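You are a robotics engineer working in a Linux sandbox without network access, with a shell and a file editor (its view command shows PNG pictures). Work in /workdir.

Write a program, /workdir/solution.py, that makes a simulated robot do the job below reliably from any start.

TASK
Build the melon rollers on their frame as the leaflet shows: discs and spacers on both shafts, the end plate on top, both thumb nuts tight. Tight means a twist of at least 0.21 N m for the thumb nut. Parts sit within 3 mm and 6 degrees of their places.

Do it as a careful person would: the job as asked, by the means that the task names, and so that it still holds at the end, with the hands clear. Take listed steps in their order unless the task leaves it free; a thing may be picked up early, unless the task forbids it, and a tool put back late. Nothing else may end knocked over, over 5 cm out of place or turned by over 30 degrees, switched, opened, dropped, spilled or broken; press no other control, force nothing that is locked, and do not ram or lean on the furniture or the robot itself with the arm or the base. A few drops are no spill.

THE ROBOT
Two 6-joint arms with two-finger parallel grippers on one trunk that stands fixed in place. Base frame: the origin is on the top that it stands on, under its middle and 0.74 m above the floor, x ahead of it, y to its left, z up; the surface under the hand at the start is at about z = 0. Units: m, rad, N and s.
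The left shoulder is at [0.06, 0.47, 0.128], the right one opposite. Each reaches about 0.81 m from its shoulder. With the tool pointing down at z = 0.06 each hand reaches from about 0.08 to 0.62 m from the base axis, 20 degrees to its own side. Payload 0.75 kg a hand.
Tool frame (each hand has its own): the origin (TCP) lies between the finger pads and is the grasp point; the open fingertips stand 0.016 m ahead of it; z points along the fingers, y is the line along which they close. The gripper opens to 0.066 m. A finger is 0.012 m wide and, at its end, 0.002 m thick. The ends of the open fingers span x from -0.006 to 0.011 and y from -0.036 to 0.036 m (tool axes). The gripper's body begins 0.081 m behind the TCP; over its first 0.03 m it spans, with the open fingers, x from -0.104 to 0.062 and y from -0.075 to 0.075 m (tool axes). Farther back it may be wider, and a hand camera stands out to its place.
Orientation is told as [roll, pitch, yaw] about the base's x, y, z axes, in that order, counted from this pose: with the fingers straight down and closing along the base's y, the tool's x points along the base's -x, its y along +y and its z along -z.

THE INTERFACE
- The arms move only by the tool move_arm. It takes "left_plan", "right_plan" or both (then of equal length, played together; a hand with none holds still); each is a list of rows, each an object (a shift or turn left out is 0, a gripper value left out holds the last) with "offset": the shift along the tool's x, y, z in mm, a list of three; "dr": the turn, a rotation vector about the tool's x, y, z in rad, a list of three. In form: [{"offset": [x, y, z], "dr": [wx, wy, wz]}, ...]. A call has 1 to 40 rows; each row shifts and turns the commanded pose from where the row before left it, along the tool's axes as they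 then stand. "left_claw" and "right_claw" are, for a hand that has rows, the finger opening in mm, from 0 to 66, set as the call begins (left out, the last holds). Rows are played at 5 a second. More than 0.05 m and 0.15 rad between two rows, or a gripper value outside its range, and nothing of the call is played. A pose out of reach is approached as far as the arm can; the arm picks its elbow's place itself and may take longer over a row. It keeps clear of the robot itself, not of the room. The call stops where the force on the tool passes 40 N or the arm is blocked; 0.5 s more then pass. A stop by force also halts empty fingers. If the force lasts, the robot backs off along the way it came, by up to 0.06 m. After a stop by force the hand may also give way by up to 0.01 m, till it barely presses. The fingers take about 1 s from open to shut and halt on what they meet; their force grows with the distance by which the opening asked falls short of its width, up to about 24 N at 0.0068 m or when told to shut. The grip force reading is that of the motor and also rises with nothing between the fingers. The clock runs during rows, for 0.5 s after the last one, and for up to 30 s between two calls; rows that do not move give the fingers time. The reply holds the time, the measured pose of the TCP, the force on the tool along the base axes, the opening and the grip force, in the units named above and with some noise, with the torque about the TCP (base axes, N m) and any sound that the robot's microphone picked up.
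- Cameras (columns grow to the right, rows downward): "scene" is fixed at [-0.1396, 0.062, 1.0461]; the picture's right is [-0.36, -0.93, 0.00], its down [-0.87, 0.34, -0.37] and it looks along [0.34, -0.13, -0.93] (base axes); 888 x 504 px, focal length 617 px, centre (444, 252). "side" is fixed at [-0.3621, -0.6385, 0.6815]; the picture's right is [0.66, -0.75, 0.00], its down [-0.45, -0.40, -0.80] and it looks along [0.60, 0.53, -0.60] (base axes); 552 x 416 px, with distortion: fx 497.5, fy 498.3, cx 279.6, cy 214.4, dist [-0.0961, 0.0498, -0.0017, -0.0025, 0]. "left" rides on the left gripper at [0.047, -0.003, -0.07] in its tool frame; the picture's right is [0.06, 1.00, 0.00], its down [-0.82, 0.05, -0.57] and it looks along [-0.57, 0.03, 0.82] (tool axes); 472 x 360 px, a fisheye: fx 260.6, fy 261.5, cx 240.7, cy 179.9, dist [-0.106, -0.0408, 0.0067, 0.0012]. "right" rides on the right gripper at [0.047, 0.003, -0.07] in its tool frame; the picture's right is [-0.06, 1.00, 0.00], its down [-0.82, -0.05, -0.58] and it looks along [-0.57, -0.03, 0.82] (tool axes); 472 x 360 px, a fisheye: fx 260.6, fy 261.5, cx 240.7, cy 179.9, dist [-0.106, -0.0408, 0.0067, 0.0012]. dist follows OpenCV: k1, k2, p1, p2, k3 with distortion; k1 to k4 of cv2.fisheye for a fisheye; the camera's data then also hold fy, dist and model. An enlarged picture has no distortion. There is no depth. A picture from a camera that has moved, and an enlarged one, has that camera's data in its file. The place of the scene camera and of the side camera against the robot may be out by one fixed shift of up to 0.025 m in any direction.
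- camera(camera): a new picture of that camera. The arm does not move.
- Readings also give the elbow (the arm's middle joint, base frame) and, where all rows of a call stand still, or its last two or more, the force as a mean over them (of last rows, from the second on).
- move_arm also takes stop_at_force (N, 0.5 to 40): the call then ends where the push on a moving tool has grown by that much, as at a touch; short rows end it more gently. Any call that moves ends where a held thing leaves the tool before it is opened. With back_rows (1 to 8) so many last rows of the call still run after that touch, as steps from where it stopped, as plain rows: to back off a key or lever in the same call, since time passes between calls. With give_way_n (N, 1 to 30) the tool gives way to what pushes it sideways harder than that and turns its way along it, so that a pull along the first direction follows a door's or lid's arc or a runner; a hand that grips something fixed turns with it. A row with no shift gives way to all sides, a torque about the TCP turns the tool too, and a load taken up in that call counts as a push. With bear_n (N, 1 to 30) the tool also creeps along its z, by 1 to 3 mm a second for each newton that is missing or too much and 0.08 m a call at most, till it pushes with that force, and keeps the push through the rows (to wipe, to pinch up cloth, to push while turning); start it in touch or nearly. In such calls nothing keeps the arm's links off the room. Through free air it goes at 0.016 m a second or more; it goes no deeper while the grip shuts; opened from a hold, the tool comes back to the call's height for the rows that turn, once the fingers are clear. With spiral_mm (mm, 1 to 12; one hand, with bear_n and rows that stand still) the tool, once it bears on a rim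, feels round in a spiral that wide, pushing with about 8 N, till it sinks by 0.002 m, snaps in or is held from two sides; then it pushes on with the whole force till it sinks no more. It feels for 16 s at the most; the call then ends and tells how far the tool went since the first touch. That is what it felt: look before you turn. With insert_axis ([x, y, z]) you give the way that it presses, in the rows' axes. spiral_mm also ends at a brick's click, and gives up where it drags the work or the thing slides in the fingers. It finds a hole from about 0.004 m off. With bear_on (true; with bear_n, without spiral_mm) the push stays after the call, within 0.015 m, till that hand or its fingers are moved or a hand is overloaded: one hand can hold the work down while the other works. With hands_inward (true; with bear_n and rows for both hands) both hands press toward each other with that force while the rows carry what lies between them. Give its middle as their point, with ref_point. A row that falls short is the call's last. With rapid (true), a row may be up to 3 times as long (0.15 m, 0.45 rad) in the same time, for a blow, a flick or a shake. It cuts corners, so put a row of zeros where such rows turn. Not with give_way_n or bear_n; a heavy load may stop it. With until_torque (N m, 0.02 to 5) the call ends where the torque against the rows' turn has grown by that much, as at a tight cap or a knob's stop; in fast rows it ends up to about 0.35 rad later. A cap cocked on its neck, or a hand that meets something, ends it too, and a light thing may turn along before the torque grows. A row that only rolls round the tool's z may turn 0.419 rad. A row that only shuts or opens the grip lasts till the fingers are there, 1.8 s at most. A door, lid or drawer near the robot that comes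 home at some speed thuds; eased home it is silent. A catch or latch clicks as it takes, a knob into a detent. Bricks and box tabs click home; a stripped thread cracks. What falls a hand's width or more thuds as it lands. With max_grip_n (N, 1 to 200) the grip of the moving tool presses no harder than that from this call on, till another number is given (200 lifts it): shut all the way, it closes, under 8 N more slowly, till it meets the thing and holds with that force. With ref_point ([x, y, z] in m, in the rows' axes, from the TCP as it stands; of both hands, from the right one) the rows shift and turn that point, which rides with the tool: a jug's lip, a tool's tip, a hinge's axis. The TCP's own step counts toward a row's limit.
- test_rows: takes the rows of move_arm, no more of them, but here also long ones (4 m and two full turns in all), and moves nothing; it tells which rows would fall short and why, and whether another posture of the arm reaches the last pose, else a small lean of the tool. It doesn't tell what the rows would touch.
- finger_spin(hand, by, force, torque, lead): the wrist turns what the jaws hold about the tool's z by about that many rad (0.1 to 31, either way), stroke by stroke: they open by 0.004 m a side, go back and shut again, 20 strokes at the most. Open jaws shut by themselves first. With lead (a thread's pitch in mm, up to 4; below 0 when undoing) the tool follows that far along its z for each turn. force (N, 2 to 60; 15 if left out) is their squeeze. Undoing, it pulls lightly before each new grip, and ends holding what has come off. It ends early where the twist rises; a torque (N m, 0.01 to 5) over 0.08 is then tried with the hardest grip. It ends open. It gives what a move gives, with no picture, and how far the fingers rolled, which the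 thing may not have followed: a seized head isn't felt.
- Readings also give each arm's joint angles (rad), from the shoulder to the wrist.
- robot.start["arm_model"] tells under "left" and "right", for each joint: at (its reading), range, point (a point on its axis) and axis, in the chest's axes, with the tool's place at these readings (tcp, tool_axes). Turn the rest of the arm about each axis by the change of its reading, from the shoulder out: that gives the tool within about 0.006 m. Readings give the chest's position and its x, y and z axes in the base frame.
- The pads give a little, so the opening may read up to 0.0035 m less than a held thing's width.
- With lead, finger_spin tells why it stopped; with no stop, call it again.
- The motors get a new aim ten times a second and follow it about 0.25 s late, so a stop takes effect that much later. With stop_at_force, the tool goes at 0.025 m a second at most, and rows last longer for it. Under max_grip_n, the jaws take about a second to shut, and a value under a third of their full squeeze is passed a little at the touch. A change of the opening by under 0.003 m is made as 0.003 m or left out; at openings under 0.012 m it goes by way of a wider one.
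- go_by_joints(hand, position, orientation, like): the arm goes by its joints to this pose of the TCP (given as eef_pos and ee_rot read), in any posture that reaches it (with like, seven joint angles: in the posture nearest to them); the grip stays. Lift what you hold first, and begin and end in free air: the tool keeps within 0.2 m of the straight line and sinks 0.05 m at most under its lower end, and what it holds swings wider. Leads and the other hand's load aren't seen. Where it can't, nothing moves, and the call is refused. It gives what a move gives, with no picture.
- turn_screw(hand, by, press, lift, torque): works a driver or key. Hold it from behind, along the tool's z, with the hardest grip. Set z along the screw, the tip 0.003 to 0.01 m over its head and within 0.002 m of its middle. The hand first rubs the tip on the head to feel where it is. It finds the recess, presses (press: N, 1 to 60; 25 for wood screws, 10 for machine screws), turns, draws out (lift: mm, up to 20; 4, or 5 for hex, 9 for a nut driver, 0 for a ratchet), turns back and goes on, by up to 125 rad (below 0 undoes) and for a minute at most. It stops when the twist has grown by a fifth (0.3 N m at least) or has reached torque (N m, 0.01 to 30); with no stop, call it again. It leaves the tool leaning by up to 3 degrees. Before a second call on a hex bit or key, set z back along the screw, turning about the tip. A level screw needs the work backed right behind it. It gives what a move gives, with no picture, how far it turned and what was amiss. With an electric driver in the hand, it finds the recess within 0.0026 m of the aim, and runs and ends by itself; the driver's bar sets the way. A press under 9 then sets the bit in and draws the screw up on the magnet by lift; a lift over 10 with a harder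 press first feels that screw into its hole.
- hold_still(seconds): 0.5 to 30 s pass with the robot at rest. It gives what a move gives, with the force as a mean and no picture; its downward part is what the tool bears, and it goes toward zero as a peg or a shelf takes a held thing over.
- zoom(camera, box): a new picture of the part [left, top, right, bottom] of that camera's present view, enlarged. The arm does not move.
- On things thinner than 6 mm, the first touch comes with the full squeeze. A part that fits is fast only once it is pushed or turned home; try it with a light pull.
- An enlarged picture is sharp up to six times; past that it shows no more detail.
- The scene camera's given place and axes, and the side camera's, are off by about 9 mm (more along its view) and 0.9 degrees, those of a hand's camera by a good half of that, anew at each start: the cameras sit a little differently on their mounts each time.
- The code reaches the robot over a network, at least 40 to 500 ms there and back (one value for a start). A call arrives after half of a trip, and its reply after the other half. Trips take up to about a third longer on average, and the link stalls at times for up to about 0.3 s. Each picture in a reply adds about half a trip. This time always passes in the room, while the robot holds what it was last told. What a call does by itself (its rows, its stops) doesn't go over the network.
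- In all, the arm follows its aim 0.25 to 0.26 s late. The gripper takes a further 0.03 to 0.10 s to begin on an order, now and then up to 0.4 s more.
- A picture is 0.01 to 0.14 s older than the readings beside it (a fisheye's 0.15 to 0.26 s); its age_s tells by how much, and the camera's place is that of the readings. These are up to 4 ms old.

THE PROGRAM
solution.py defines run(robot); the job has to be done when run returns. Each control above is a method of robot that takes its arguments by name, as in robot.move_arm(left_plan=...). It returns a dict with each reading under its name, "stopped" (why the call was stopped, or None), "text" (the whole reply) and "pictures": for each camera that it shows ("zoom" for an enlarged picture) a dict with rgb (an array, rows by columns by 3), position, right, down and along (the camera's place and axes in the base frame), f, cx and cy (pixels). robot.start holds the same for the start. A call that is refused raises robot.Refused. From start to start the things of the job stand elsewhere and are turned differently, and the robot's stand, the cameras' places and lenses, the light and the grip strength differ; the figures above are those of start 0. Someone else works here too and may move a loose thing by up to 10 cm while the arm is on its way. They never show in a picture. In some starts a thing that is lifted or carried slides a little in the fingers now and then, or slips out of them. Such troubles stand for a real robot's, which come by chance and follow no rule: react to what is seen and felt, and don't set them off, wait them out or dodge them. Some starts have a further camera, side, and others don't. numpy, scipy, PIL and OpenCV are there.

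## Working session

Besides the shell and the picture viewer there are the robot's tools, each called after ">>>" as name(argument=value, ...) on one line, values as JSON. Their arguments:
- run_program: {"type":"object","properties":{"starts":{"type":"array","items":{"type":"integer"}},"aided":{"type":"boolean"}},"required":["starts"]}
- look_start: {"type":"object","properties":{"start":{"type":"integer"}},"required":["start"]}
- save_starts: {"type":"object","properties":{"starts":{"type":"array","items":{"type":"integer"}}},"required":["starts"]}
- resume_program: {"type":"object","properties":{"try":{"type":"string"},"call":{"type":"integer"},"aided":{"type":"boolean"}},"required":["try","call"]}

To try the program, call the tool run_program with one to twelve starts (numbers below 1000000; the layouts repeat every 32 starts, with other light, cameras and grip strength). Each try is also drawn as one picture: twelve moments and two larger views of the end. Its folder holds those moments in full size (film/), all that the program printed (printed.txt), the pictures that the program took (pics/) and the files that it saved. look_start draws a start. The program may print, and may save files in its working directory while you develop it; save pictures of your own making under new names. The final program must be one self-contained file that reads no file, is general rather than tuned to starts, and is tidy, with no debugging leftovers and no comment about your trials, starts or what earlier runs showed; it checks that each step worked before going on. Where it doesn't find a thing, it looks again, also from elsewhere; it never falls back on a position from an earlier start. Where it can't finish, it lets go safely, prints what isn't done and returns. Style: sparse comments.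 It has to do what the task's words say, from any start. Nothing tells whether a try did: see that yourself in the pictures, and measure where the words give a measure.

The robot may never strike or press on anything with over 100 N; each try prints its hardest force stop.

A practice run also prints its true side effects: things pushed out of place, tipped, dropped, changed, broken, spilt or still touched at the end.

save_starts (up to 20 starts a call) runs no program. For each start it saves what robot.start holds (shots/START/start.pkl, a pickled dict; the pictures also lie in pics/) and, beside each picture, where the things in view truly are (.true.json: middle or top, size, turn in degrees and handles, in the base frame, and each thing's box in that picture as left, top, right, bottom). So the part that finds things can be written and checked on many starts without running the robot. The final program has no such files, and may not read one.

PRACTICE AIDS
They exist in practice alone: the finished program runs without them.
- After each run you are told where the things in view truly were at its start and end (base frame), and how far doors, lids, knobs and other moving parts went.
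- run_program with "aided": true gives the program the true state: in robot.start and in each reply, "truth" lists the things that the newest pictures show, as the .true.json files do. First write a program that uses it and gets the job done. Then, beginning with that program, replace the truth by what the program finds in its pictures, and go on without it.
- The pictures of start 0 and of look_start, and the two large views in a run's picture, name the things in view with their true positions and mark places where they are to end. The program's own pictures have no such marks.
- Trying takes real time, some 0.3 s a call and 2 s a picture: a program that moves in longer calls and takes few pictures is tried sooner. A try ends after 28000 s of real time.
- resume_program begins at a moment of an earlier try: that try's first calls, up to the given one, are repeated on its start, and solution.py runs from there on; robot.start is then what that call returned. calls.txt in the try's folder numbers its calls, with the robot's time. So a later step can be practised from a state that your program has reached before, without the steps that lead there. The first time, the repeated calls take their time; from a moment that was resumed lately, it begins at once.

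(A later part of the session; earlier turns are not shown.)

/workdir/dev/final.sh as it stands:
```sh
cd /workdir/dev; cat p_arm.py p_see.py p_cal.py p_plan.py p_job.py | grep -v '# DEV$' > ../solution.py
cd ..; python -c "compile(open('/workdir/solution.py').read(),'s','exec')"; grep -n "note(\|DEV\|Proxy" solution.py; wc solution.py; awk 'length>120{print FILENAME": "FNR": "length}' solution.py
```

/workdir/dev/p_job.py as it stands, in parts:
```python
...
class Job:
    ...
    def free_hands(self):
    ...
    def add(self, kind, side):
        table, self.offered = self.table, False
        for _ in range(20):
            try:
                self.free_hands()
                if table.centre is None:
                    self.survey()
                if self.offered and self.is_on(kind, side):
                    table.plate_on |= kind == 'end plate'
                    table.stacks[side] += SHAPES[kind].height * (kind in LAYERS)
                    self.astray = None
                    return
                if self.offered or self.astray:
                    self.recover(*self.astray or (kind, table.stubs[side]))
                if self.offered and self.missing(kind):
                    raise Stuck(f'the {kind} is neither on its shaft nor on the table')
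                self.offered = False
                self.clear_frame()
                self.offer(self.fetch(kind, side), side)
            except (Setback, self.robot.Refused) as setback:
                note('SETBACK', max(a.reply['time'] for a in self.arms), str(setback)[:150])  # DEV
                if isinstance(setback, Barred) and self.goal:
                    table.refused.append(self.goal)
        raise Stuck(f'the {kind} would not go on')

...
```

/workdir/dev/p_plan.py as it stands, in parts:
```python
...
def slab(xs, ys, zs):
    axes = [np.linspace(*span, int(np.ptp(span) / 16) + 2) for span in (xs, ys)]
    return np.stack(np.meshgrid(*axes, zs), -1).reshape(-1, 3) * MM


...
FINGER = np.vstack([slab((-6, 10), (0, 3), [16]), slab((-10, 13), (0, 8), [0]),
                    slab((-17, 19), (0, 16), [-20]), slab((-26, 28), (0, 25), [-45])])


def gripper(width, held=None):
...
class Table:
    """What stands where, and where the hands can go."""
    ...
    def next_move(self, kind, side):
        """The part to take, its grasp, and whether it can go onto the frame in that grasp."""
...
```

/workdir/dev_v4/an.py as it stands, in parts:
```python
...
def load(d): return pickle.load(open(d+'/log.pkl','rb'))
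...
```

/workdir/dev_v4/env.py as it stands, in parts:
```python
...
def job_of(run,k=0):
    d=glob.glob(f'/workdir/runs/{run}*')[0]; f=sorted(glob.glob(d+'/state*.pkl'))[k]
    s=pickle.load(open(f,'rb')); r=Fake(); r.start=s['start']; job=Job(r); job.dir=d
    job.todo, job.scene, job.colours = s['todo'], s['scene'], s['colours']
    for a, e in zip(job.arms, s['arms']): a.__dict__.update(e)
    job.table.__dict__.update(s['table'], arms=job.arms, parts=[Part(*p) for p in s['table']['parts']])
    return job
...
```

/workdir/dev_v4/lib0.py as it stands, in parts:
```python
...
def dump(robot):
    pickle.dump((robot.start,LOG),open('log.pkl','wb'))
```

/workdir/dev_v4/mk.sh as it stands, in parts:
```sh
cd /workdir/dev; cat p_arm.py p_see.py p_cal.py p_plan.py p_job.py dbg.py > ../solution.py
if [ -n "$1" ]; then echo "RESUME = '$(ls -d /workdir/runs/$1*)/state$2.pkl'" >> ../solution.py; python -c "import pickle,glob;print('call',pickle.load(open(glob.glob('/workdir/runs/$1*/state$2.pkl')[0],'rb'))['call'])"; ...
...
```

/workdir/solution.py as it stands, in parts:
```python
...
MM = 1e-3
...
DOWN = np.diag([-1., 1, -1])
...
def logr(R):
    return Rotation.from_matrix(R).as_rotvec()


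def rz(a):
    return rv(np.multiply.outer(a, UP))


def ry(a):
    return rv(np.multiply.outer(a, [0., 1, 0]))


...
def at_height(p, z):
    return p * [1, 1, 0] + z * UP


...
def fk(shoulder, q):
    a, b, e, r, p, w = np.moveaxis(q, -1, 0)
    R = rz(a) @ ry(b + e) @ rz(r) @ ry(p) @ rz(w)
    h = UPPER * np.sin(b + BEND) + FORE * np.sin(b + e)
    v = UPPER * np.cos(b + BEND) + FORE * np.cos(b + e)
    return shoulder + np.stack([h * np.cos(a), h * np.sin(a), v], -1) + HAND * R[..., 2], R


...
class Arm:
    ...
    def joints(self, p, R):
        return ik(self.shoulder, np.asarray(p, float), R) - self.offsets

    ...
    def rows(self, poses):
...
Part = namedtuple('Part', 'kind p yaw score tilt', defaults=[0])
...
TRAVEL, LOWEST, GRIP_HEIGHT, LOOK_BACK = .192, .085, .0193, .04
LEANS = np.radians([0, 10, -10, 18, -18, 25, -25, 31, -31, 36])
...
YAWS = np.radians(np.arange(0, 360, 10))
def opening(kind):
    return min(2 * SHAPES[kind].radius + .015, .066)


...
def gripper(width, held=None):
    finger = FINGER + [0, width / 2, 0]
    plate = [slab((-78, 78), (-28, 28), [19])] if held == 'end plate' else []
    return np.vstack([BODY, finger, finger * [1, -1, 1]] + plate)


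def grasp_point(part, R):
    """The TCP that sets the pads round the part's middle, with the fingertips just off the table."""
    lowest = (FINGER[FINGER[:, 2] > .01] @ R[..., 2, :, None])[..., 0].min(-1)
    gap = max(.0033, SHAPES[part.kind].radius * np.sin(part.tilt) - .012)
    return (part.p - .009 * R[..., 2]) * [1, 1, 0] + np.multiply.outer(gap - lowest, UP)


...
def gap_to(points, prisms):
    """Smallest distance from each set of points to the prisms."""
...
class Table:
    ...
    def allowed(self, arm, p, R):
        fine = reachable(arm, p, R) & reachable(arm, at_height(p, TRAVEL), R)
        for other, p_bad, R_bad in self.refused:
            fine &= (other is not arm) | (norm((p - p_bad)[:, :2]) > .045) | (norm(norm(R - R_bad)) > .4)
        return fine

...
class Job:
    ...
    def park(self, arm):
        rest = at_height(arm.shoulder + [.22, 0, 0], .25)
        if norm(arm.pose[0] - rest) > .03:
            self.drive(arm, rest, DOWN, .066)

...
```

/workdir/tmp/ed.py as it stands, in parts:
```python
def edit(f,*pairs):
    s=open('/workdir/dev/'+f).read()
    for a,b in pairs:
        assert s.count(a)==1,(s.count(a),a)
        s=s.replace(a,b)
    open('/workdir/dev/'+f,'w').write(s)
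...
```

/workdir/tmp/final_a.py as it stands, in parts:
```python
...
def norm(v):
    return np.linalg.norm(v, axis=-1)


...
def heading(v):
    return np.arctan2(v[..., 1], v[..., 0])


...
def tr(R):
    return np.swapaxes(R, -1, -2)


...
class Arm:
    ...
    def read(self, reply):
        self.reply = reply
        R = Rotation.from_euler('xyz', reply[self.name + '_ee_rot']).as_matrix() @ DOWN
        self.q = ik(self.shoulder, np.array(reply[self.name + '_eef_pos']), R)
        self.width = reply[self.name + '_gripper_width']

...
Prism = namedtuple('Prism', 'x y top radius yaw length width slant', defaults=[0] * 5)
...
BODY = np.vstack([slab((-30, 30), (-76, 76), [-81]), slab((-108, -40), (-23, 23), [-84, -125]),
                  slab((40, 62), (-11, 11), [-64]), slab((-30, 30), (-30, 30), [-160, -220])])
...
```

>>> resume_program(try="039_start5132", call=408)

```text
start 5132: the program ran to its end; ended at 754 s after 0 calls; force stops 0; side effects: none; picture: runs/041_start5132/film.png
truly, at the start (base frame, m): large disc middle [0.263, -0.122, 0.009], turned -12.0 degrees; large disc middle [0.269, 0.242, 0.009], turned 94.0 degrees; medium disc middle [0.396, -0.146, 0.009], turned 63.0 degrees; medium disc middle [0.005, 0.104, 0.009], turned -126.0 degrees; small disc middle [0.268, 0.463, 0.009], turned -48.0 degrees; small disc middle [0.135, -0.102, 0.009], turned 99.0 degrees; spacer sleeve middle [0.289, 0.069, 0.01], turned 175.0 degrees; spacer sleeve middle [0.028, 0.228, 0.01], turned 83.0 degrees; small disc middle [0.444, 0.121, 0.009], turned -56.0 degrees; small disc middle [0.12, -0.355, 0.009], turned -114.0 degrees; medium disc middle [0.046, 0.343, 0.009], turned -28.0 degrees; medium disc middle [0.416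, 0.218, 0.009], turned -35.0 degrees; large disc middle [0.438, 0.005, 0.009], turned -59.0 degrees; large disc middle [0.361, -0.314, 0.009], turned -175.0 degrees; end plate middle [0.35, 0.05, 0.006], turned -87.0 degrees; thumb nut middle [0.362, 0.434, 0.009], turned 54.0 degrees
truly, at the end (base frame, m): large disc middle [0.225, 0.005, 0.021], turned 41.0 degrees; large disc middle [0.226, 0.093, 0.021], turned 63.0 degrees; medium disc middle [0.225, 0.005, 0.038], turned 45.0 degrees; medium disc middle [0.005, 0.104, 0.009], turned -126.0 degrees; small disc middle [0.225, 0.093, 0.055], turned -115.0 degrees; small disc middle [0.225, 0.005, 0.055], turned 124.0 degrees; spacer sleeve middle [0.226, 0.093, 0.073], turned 165.0 degrees; spacer sleeve middle [0.225, 0.005, 0.073], turned 116.0 degrees; small disc middle [0.225, 0.005, 0.092], turned -86.0 degrees; small disc middle [0.12, -0.355, 0.009], turned -114.0 degrees; medium disc middle [0.046, 0.343, 0.009], turned -28.0 degrees; medium disc middle [0.225, 0.093, 0.038], turned -67.0 degrees; large disc middle [0.438, 0.005, 0.009], turned -59.0 degrees; large disc middle [0.361, -0.314, 0.009], turned -175.0 degrees; end plate middle [0.35, 0.05, 0.006], turned -87.0 degrees; thumb nut middle [0.362, 0.434, 0.009], turned 54.0 degrees
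{'stopped': None, 'time': 753.8, 'right_eef_pos': [0.1235, -0.357, 0.0959], 'right_ee_rot': [0.033, 0.587, 1.066], 'right_contact_force': [-0.5, 1.6, 6.1], 'right_ft_torque': [-0.3, 0.07, -0.02], 'right_gripper_width': 0.051, 'right_grasp_force': 0.0, 'right_joint angles': [1.035, -0.215, 0.0, 2.395, 0.016, 1.55, -0.028], 'right_elbow': [0.057, -0.4749, 0.4341], 'right hand out of reach, approached as far as the arm can': "row 4 (row 4: the arm would meet the robot's body; short by 0.005 m and 0.0 rad)", "right joints allow a turn about the tool's z of": [2.967, -2.967]}
```

```bash
cd /workdir; cp tmp/final_a.py solution.py; grep -h -B1 "SETBACK.*fall short\|SETBACK.*fell short" runs/03[345]_*/log.txt | grep pick | cut -c1-100; grep -h "would fall short'" runs/035_*/log.txt | cut -c1-250
```

```text
438 pick 801.5 small disc right [ 126.2 -354.8   17. ] lean -10 cost 2.7
565 pick 868.2 large disc right [ 178.5 -402.1   17. ] lean 0 cost 3.0
570 pick 929.3 large disc right [ 178.5 -402.1   17. ] lean 0 cost 3.1
574 pick 933.7 large disc right [ 178.5 -402.1   17. ] lean 0 cost 3.6
963 pick 1625.7 thumb nut left [187.9 435.3  17. ] lean -10 cost 0.2
302 pick 417.1 spacer right [100. -60.  20.] lean 0 cost 0.1
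174 pick 267.2 medium disc left [199.9 441.4  17. ] lean 0 cost 0.2
452 pick 766.8 medium disc right [ 120.9 -341.3   17. ] lean 0 cost 0.7
456 pick 771.7 medium disc right [ 120.9 -341.3   17. ] lean 0 cost 0.7
463 keys {'left hand would fall short': "row 5, 6, 7 (row 5: the arm would meet the robot's body; short by 0.034 m and 0.0 rad; no clear posture reaches the last pose from here; it does with "}
452 keys {'right hand would fall short': "row 5, 6, 7 (row 5: the arm would meet the robot's body; short by 0.025 m and 0.017 rad; no clear posture reaches the last pose from here; it does wit"}
```

```bash
cd /workdir; cat > dev/e16.py <<'EOF'

def run(robot):
    import pickle
    job = Job(robot); rng = np.random.default_rng(1); out = []
    for a in job.arms: job.park(a)
    for arm, count in ((job.arms[1], 700), (job.arms[0], 200)):
        inward = -np.sign(arm.shoulder[1]); n = 0
        while n < count:
            r, ang = rng.uniform(.11, .23), inward * np.radians(rng.uniform(-20, 130))
            kind = rng.choice(['large disc', 'small disc', 'thumb nut'])
            part = Part(kind, at_height(arm.shoulder + r * rz(ang)[:, 0], .017), 0, 1)
            yaw, lean = rng.choice(YAWS), rng.choice(np.r_[0, 0, LEANS])
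            R = rz(yaw) @ ry(-lean) @ DOWN; p = grasp_point(part, R)
            if not job.table.allowed(arm, p, R): continue
            pts = p + gripper(opening(kind)) @ R.T
            if gap_to(pts, job.table.robot) < -.005 or gap_to(pts, job.table.robot[2:][1::3]) > .075: continue
            q = arm.joints(at_height(p, TRAVEL), R)
            poses = [fk(arm.shoulder, x) for x in np.linspace(arm.q, q, 12)[1:]] + [(at_height(p, z), R) for z in np.linspace(TRAVEL, p[2], 9)[1:]]
            rows, (p0, R0) = [], arm.cmd
            for p1, R1 in poses:
                rows.append({'offset': (R0.T @ (p1 - p0) / MM).tolist(), 'dr': logr(R0.T @ R1).tolist()}); p0, R0 = p1, R1
            rep = robot.test_rows(**{arm.name + '_plan': rows})
            out.append((arm.name, arm.shoulder, kind, part.p, p, R, lean, rep.get(arm.name + ' hand would fall short'))); n += 1
    pickle.dump(out, open('guard.pkl', 'wb'))
    print(len(out), sum(o[-1] is not None for o in out))
EOF
bash dev/final.sh; cat dev/e16.py >> solution.py
```

```text
 1455  9068 70224 solution.py
```

>>> resume_program(try="039_start5132", call=0)

```text
refused: call: 1 to 892 in that try
```

```bash
cd /workdir; cp tmp/final_a.py solution.py; ls runs | tail -2; python - <<'EOF'
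import pickle,glob,collections,re
o=pickle.load(open(sorted(glob.glob('runs/*/guard.pkl'))[-1],'rb'))
for k,v in collections.Counter(re.sub(r'-?\d+\.?\d*','N',re.sub(r'^row [\d, ]+','',str(x[-1])))[:110] for x in o).most_common(8): print(v,k)
EOF
```

```text
040_start5132
041_start5132Traceback (most recent call last):
  File "<stdin>", line 2, in <module>
IndexError: list index out of range
```

```bash
cd /workdir; bash dev/final.sh; cat dev/e16.py >> solution.py
```

```text
 1455  9068 70224 solution.py
```

>>> run_program(starts=[0], aided=true)

```text
start 0: the program ran to its end; ended at 89 s after 902 calls; force stops 0; side effects: none; picture: runs/042_start0/film.png
truly, at the start (base frame, m): large disc middle [0.068, -0.318, 0.009], turned 75.0 degrees; large disc middle [0.183, 0.231, 0.009], turned -59.0 degrees; medium disc middle [0.154, -0.344, 0.009], turned -88.0 degrees; medium disc middle [0.251, 0.117, 0.009], turned -142.0 degrees; small disc middle [0.353, 0.149, 0.009], turned -31.0 degrees; small disc middle [0.354, -0.49, 0.009], turned 153.0 degrees; spacer sleeve middle [0.432, 0.166, 0.01], turned 151.0 degrees; spacer sleeve middle [0.156, 0.363, 0.01], turned -83.0 degrees; small disc middle [0.238, -0.167, 0.009], turned 10.0 degrees; small disc middle [0.234, -0.236, 0.009], turned 53.0 degrees; medium disc middle [0.043, 0.294, 0.009], turned -42.0 degrees; medium disc middle [0.412, -0.087, 0.009], turned 121.0 degrees; large disc middle [0.4, 0.276, 0.009], turned -25.0 degrees; large disc middle [0.396, -0.235, 0.009], turned -74.0 degrees; end plate middle [0.32, -0.042, 0.006], turned -84.0 degrees; thumb nut middle [0.422, 0.036, 0.009], turned 8.0 degrees
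truly, at the end (base frame, m): large disc middle [0.068, -0.318, 0.009], turned 75.0 degrees; large disc middle [0.183, 0.231, 0.009], turned -59.0 degrees; medium disc middle [0.154, -0.344, 0.009], turned -88.0 degrees; medium disc middle [0.251, 0.117, 0.009], turned -142.0 degrees; small disc middle [0.353, 0.149, 0.009], turned -31.0 degrees; small disc middle [0.354, -0.49, 0.009], turned 153.0 degrees; spacer sleeve middle [0.432, 0.166, 0.01], turned 151.0 degrees; spacer sleeve middle [0.156, 0.363, 0.01], turned -83.0 degrees; small disc middle [0.238, -0.167, 0.009], turned 10.0 degrees; small disc middle [0.234, -0.236, 0.009], turned 53.0 degrees; medium disc middle [0.043, 0.294, 0.009], turned -42.0 degrees; medium disc middle [0.412, -0.087, 0.009], turned 121.0 degrees; large disc middle [0.4, 0.276, 0.009], turned -25.0 degrees; large disc middle [0.396, -0.235, 0.009], turned -74.0 degrees; end plate middle [0.32, -0.042, 0.006], turned -84.0 degrees; thumb nut middle [0.422, 0.036, 0.009], turned 8.0 degrees
900 355
```

```bash
cd /workdir; cp tmp/final_a.py solution.py; ls runs | tail -2; python - <<'EOF'
import pickle,glob,collections,re
o=pickle.load(open(sorted(glob.glob('runs/*/guard.pkl'))[-1],'rb'))
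for k,v in collections.Counter(re.sub(r'-?\d+\.?\d*','N',re.sub(r'^row [\d, ]+','',str(x[-1])))[:110] for x in o).most_common(8): print(v,k)
print([x[-1][:60] for x in o if x[-1]][:12])
EOF
```

```text
041_start5132
042_start0
545 None
345 (row N: the arm would meet the robot's body; short by N m and N rad; no clear posture reaches the last pose fr
10 (row N: the arm would meet the robot's body; short by N m and N rad; another posture of the arm reaches the la
["row 17, 18, 19 (row 17: the arm would meet the robot's body;", "row 19 (row 19: the arm would meet the robot's body; short b", "row 16, 17, 18, 19 (row 16: the arm would meet the robot's b", "row 18, 19 (row 18: the arm would meet the robot's body; sho", "row 18, 19 (row 18: the arm would meet the robot's body; sho", "row 18, 19 (row 18: the arm would meet the robot's body; sho", "row 19 (row 19: the arm would meet the robot's body; short b", "row 19 (row 19: the arm would meet the robot's body; short b", "row 16, 17, 18, 19 (row 16: the arm would meet the robot's b", "row 18, 19 (row 18: the arm would meet the robot's body; sho", "row 18, 19 (row 18: the arm would meet the robot's body; sho", "row 19 (row 19: the arm would meet the robot's body; short b"]
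```

```bash
cd /workdir; cat > tmp/g1.py <<'EOF'
exec(open('/workdir/tmp/final_a.py').read())
import pickle
from scipy.optimize import differential_evolution
o=pickle.load(open('runs/042_start0/guard.pkl','rb'))
bad=np.array([x[-1] is not None for x in o]); P=np.array([x[4]-x[1]*[1,1,0] for x in o]); R=np.array([x[5] for x in o])
pts=np.array([p+gripper(opening(x[2]))@r.T for p,r,x in zip(P,R,o)])
g=gap_to(pts,[Prism(0,0,.18,.068)])
for lo in np.arange(-.01,.08,.01): m=(g>=lo)&(g<lo+.01); print(round(lo,3),m.sum(),bad[m].sum())
body=pts[:,:len(BODY)]
res=[]
for top in (.06,.08,.1,.12,.14,.16,.18,.22):
    for name,pp in (('all',pts),('body',body)):
        g=np.hypot(np.hypot(pp[...,0],pp[...,1]),np.maximum(pp[...,2]-top,0)).min(1)
        e,t=min(((bad!=(g<t)).sum(),t) for t in np.arange(.05,.2,.001)); res.append((e,top,name,round(t,3)))
print(sorted(res)[:5])
def loss(x):
    n=(len(x)-1)//4; g=9
    for k in range(n):
        c=x[4*k:4*k+3]; 
        for s in (1,-1):
            w=P+R@(c*[1,s,1]); g=np.minimum(g,np.hypot(np.hypot(w[:,0],w[:,1]),np.maximum(w[:,2]-x[-1],0))-x[4*k+3])
    return np.logaddexp(0,np.where(bad,g,-g)/.002).sum(),(bad!=(g<0)).sum()
for n in (1,2,3):
    r=differential_evolution(lambda x:loss(x)[0],[(-.12,.08),(0,.08),(-.2,.02),(.03,.2)]*n+[(0,.25)],maxiter=300,seed=0,tol=1e-3); print(n,loss(r.x),r.x.round(3))
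EOF
timeout 550 python tmp/g1.py
```

```text
-0.01 48 44
0.0 98 87
0.01 107 90
0.02 113 73
0.03 128 49
0.04 136 11
0.05 113 1
0.06 105 0
0.07 52 0
[(np.int64(117), 0.06, 'all', np.float64(0.105)), (np.int64(121), 0.08, 'all', np.float64(0.103)), (np.int64(122), 0.1, 'all', np.float64(0.096)), (np.int64(123), 0.1, 'body', np.float64(0.096)), (np.int64(123), 0.12, 'all', np.float64(0.096))]
1 (np.float64(204.32566796354507), np.int64(69)) [-0.003  0.026 -0.076  0.181  0.   ]
2 (np.float64(164.15602799763747), np.int64(61)) [-0.104  0.035 -0.126  0.137  0.001  0.031 -0.067  0.172  0.   ]
3 (np.float64(137.94177145173606), np.int64(58)) [-0.108  0.038 -0.123  0.133  0.08   0.    -0.09   0.124  0.001  0.034
 -0.063  0.169  0.   ]
```

```bash
cd /workdir; cat dev/env.py | head -30; cat tmp/t35.py | head -50; cat > tmp/g2.py <<'EOF'
exec(open('/workdir/tmp/g1.py').read().split("pts=")[0])
for z in (.06,.076,.09):
  for y in (0,.026,.04):
    g=np.min([norm(P+R@np.array([0,s*y,-z])) for s in (1,-1)],0)
    e,t=min(((bad!=(g<t)).sum(),t) for t in np.arange(.1,.25,.001)); print(z,y,e,round(t,3),[(int(bad[(g>=lo)&(g<lo+.005)].sum()),int(((g>=lo)&(g<lo+.005)).sum())) for lo in t+np.arange(-.02,.021,.005)])
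EOF
python tmp/g2.py
```

```text
import sys,os,pickle,glob,json,time
sys.path.insert(0,'/workdir/dev')
from an import load,grid,truth
def note(*a): print(*a)
for f in ('p_arm','p_see','p_cal','p_plan','p_job'):
    if os.path.exists(f'/workdir/dev/{f}.py'): exec(compile(open(f'/workdir/dev/{f}.py').read(),f,'exec'))
np.set_printoptions(linewidth=200,suppress=True,precision=2)
def overlay(P,items,size=400,pad=1.25):
    uv=np.vstack([P.drawn(*i)[1] for i in items]); c=(uv.min(0)+uv.max(0))/2; h=max((uv.max(0)-uv.min(0)).max()/2*pad,10); k=size/2/h
    M=np.array([[k,0,size/2-k*c[0]],[0,k,size/2-k*c[1]]]); im=cv2.warpAffine(P.rgb,M,(size,size),flags=cv2.INTER_CUBIC)
    im=np.clip(im*min(200/np.percentile(im,97),2.5),0,255).astype(np.uint8)
    for u in uv@M[:,:2].T+M[:,2]: cv2.circle(im,tuple(np.int32(u*16)),16,(255,0,255),-1,cv2.LINE_AA,4)
    return im
class Fake: pass
def job_of(run,k=0):
    d=glob.glob(f'/workdir/runs/{run}*')[0]; f=sorted(glob.glob(d+'/state*.pkl'))[k]
    s=pickle.load(open(f,'rb')); r=Fake(); r.start=s['start']; job=Job(r); job.dir=d
    job.todo, job.scene, job.colours = s['todo'], s['scene'], s['colours']
    for a, e in zip(job.arms, s['arms']): a.__dict__.update(e)
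    job.table.__dict__.update(s['table'], arms=job.arms, parts=[Part(*p) for p in s['table']['parts']])
    return job
def pic_of(job,call,state='loose',name=None):
    zs=[int(l.split()[0]) for l in open(job.dir+'/calls.txt') if l.split()[-1]=='zoom']; fs=sorted(glob.glob(job.dir+'/pics/*zoom.png'),key=lambda f:int(f.split('/')[-1].split('_')[0]))
    f=fs[zs.index(call)-len(zs)+len(fs)][:-4]; d=json.load(open(f+'.json')); d['rgb']=cv2.imread(f+'.png')[...,::-1].copy()
    d={k:(np.array(v) if isinstance(v,list) else v) for k,v in d.items()}
    P=Picture(d,'?',state)
    best=min(job.arms,key=lambda a:abs(a.joints_behind(P)[3]+a.offsets[3])) if name is None else job.arms[name=='right']; P.camera=best.name; P.arm=best; P.q=best.joints_behind(P); P.t,P.R=best.camera(P.q); P.raw=d['rgb']
    return P
def lines(job,tag): return [l.split() for l in open(job.dir+'/log.txt') if l.split()[1]==tag]
def arm_at(job,call): return [[w for w in l if w in ('left','right')][0] for l in lines(job,'pick') if int(l[0])<call][-1]
exec(open('/workdir/dev/env.py').read())
from multiprocessing import Pool
def work(run):
    rng=np.random.default_rng(len(run)+int(run[9:])); bad=[];n=0
    for k in range(0,16):
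        job=job_of(run,k); t=job.table; t.jig=Prism(*t.jig); t.robot=Table(job.arms).robot
        kind,side=job.todo[0]; part=[p for p in t.parts if p.kind==kind]; part=part[rng.integers(len(part))]
        for _ in range(3):
            t.remove(part)
            for _ in range(200):
                a=rng.uniform(0,6.28); q=part._replace(p=part.p+rng.uniform(.04,.1)*np.r_[np.cos(a),np.sin(a),0],yaw=part.yaw+rng.uniform(-.5,.5))
                rim=slab((-78,78),(-28,28),[0])@rz(q.yaw).T if kind=='end plate' else ring(SHAPES[kind].radius,12)[0]
                if gap_to((at_height(q.p,0)+rim)[None],t.prisms(q.p,reach=1))[0]>.008 and q.p[0]<t.centre[0]+.27 and q.p[0]>-.03: break
            keep=t.parts; t.parts=[p for p in keep if p.kind!=kind]+[p._replace(tilt=1e-9) for p in keep if p.kind==kind]+[q]
            n+=1
            if t.next_move(kind,side) is None:
                t.parts=[q]; alone=t.next_move(kind,side) is not None
                bad.append((run[4:],k+1,kind,(q.p[:2]*1e3).round().tolist(),'ok alone' if alone else 'unreachable'))
            t.parts=keep+[part]
    return n,bad
with Pool(2) as p: R=p.map(work,[os.path.basename(d) for d in sorted(glob.glob('runs/03[34]_*'))])
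print(sum(r[0] for r in R)); [print(b) for r in R for b in r[1]]
0.06 0 107 0.19 [(61, 72), (52, 64), (46, 60), (37, 56), (29, 75), (11, 62), (5, 59), (1, 63), (0, 73)]
0.06 0.026 72 0.171 [(59, 59), (70, 71), (50, 54), (40, 59), (22, 60), (16, 63), (4, 81), (3, 74), (2, 74)]
0.06 0.04 71 0.162 [(57, 57), (55, 56), (62, 67), (40, 49), (22, 51), (18, 77), (8, 74), (2, 82), (3, 73)]
0.076 0 101 0.199 [(59, 69), (51, 63), (41, 58), (45, 73), (23, 76), (2, 57), (1, 66), (1, 63), (0, 71)]
0.076 0.026 69 0.18 [(57, 57), (61, 63), (55, 63), (42, 62), (23, 69), (10, 76), (5, 74), (0, 71), (0, 64)]
0.076 0.04 67 0.172 [(54, 54), (60, 61), (53, 61), (46, 62), (22, 61), (8, 89), (6, 73), (4, 76), (1, 59)]
0.09 0 107 0.204 [(55, 65), (54, 64), (53, 72), (46, 69), (30, 76), (10, 57), (1, 62), (1, 79), (0, 63)]
0.09 0.026 80 0.186 [(40, 40), (64, 67), (60, 64), (52, 75), (24, 63), (17, 80), (7, 74), (1, 67), (0, 68)]
0.09 0.04 77 0.179 [(51, 51), (52, 53), (66, 75), (46, 64), (22, 69), (13, 81), (6, 69), (6, 78), (1, 62)]
```

```bash
cd /workdir; cat > tmp/t36.py <<'EOF'
exec(open('/workdir/dev/env.py').read())
from multiprocessing import Pool
def work(run):
    out=[]
    for k in range(0,16):
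        job=job_of(run,k); t=job.table; t.jig=Prism(*t.jig); t.robot=Table(job.arms).robot
        m=t.next_move(*job.todo[0])
        if m is None: out.append((run,k,None)); continue
        part,g,direct=m
        guard=min(norm(g.p+g.R@[0,s*.026,-.076]-at_height(g.arm.shoulder,0)) for s in (1,-1))
        out.append((run,k,part.kind,(part.p[:2]*1e3).round().tolist(),g.arm.name,round(np.degrees(g.lean)),round(np.degrees(heading(g.R[:,0]))),direct,round(float(guard),3),round(float(g.cost),1)))
    return out
with Pool(2) as p: R=sum(p.map(work,[os.path.basename(d) for d in sorted(glob.glob('runs/03[345]_*'))]),[])
pickle.dump(R,open(sys.argv[1],'wb'))
EOF
python tmp/t36.py tmp/old.pkl; python - <<'EOF'
import sys; sys.path.insert(0,'tmp')
from ed import *
edit('p_plan.py',
("""        q = arm.joints(at_height(p, TRAVEL), R)
        cost = (np.maximum(.016 - gap, 0) / .005) ** 2 + abs(lean) + .15 * abs(q[:, 5]) + .5 * abs(q[:, 3]) \\
            + 2 * np.maximum(.8 - q[:, 2], 0)
""", """        q = arm.joints(at_height(p, TRAVEL), R)
        # The robot refuses poses in which the gripper's flanks come too near the arm's foot.
        guard = norm(p[:, None] + FLANKS @ tr(R) - at_height(arm.shoulder, 0)).min(1)
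        cost = (np.maximum(.016 - gap, 0) / .005) ** 2 + (np.maximum(.19 - guard, 0) / .01) ** 2 \\
            + abs(lean) + .15 * abs(q[:, 5]) + .5 * abs(q[:, 3]) + 2 * np.maximum(.8 - q[:, 2], 0)
"""),
("""slab((-26, 28), (0, 25), [-45])])
""", """slab((-26, 28), (0, 25), [-45])])
FLANKS = np.array([[0, -26, -76], [0, 26, -76]]) * MM
"""))
edit('p_job.py', ("        for _ in range(20):\n            try:\n                self.free_hands()", "        for _ in range(30):\n            try:\n                self.free_hands()"))
EOF
python tmp/t36.py tmp/new.pkl; python - <<'EOF'
import pickle
a,b=[pickle.load(open(f'/workdir/tmp/{n}.pkl','rb')) for n in ('old','new')]
print(len(a),sum(x[2] is None for x in a),sum(x[2] is None for x in b))
for x,y in zip(a,b):
    if x[:-1]!=y[:-1] or y[-2]<.185: print(x[0][4:],x[1:],'->',y[3:])
EOF
```

```text
512 0 0
start11 (15, 'thumb nut', [185.0, 468.0], 'left', -18, 180, False, 0.179, 2.1) -> ([185.0, 468.0], 'left', -25, 180, False, 0.186, 2.6)
start12 (7, 'small disc', [126.0, -355.0], 'right', -10, -120, False, 0.177, 0.2) -> ([126.0, -355.0], 'right', -18, -120, False, 0.186, 0.5)
start12 (8, 'small disc', [126.0, -355.0], 'right', -10, -120, False, 0.177, 0.2) -> ([126.0, -355.0], 'right', -18, -120, False, 0.186, 0.5)
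start12 (10, 'medium disc', [46.0, 344.0], 'left', -18, 80, False, 0.179, 1.5) -> ([46.0, 344.0], 'left', -25, 80, False, 0.186, 1.9)
start14 (12, 'large disc', [64.0, 344.0], 'left', -18, 90, False, 0.179, 1.0) -> ([64.0, 344.0], 'left', -25, 90, False, 0.186, 1.4)
start16 (11, 'large disc', [71.0, -320.0], 'right', 0, -90, True, 0.178, 0.0) -> ([112.0, 16.0], 'right', 0, 40, True, 0.48, 0.4)
start16 (15, 'thumb nut', [154.0, 348.0], 'left', 0, 120, True, 0.18, 0.0) -> ([154.0, 348.0], 'left', 0, 130, True, 0.182, 0.6)
start7 (11, 'large disc', [179.0, -402.0], 'right', 0, -130, True, 0.161, 3.0) -> ([179.0, -402.0], 'right', -18, -150, False, 0.189, 0.4)
start9 (5, 'spacer', [169.0, 395.0], 'left', -10, 150, False, 0.176, 0.2) -> ([366.0, 450.0], 'left', 10, 170, False, 0.306, 0.2)
start17 (3, 'small disc', [212.0, -519.0], 'right', 0, 160, True, 0.187, 0.0) -> ([143.0, -16.0], 'right', 0, -100, True, 0.471, 0.0)
start21 (15, 'thumb nut', [188.0, 435.0], 'left', -10, 160, False, 0.175, 0.2) -> ([188.0, 435.0], 'left', -25, 160, False, 0.191, 0.5)
start24 (10, 'medium disc', [155.0, 342.0], 'left', 0, 120, True, 0.185, 0.0) -> ([155.0, 342.0], 'left', 0, 130, True, 0.186, 0.2)
start25 (2, 'medium disc', [200.0, 441.0], 'left', 0, -170, True, 0.166, 0.2) -> ([200.0, 441.0], 'left', 0, 170, True, 0.173, 3.3)
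start28 (3, 'small disc', [179.0, -384.0], 'right', 0, -140, True, 0.175, 0.0) -> ([372.0, -324.0], 'right', 0, -150, True, 0.356, 0.0)
start29 (1, 'medium disc', [200.0, 419.0], 'left', 0, 160, True, 0.178, 0.0) -> ([42.0, 153.0], 'left', 0, 80, True, 0.329, 0.0)
start30 (2, 'medium disc', [87.0, 318.0], 'left', 0, 100, True, 0.183, 0.0) -> ([55.0, 105.0], 'left', 0, 90, True, 0.378, 0.0)
start64 (1, 'medium disc', [155.0, -343.0], 'right', 0, -130, True, 0.186, 0.0) -> ([414.0, -87.0], 'right', 0, -130, True, 0.53, 0.1)
start64 (6, 'spacer', [157.0, 362.0], 'left', 0, 130, True, 0.175, 0.0) -> ([157.0, 362.0], 'left', 0, 130, True, 0.175, 2.3)
start66 (6, 'spacer', [209.0, 492.0], 'left', 0, -170, True, 0.18, 0.0) -> ([209.0, 492.0], 'left', 0, -170, True, 0.18, 1.1)
start67 (7, 'small disc', [201.0, -506.0], 'right', 0, 170, True, 0.174, 0.1) -> ([201.0, -506.0], 'right', 0, 170, True, 0.174, 2.5)
start67 (8, 'small disc', [141.0, -371.0], 'right', -18, -130, False, 0.181, 0.8) -> ([141.0, -371.0], 'right', -25, -130, False, 0.188, 1.1)
start67 (10, 'medium disc', [204.0, 407.0], 'left', 0, 160, True, 0.184, 0.0) -> ([204.0, 407.0], 'left', 0, 160, True, 0.184, 0.3)
start68 (10, 'medium disc', [66.0, 330.0], 'left', 0, 70, True, 0.163, 0.7) -> ([66.0, 330.0], 'left', -18, 90, False, 0.192, 0.3)
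start68 (12, 'large disc', [152.0, 347.0], 'left', 0, 130, True, 0.181, 0.0) -> ([152.0, 347.0], 'left', 0, 130, True, 0.181, 0.7)
start70 (10, 'medium disc', [121.0, -341.0], 'right', 0, -140, True, 0.164, 0.6) -> ([121.0, -341.0], 'right', -18, -120, False, 0.193, 0.4)
start77 (4, 'small disc', [201.0, -397.0], 'right', 0, -150, True, 0.186, 0.0) -> ([363.0, -410.0], 'right', 0, -170, True, 0.324, 0.0)
```

```bash
cd /workdir; python tmp/t35.py 2>&1 | tail -8; bash dev/final.sh; cp solution.py tmp/final_b.py; rm -rf dev_v5; cp -r dev dev_v5
```

```text
960
('start15', 14, 'end plate', [502.0, 32.0], 'unreachable')
('start25', 14, 'end plate', [500.0, -73.0], 'unreachable')
('start30', 14, 'end plate', [512.0, 2.0], 'unreachable')
 1458  9114 70500 solution.py
```

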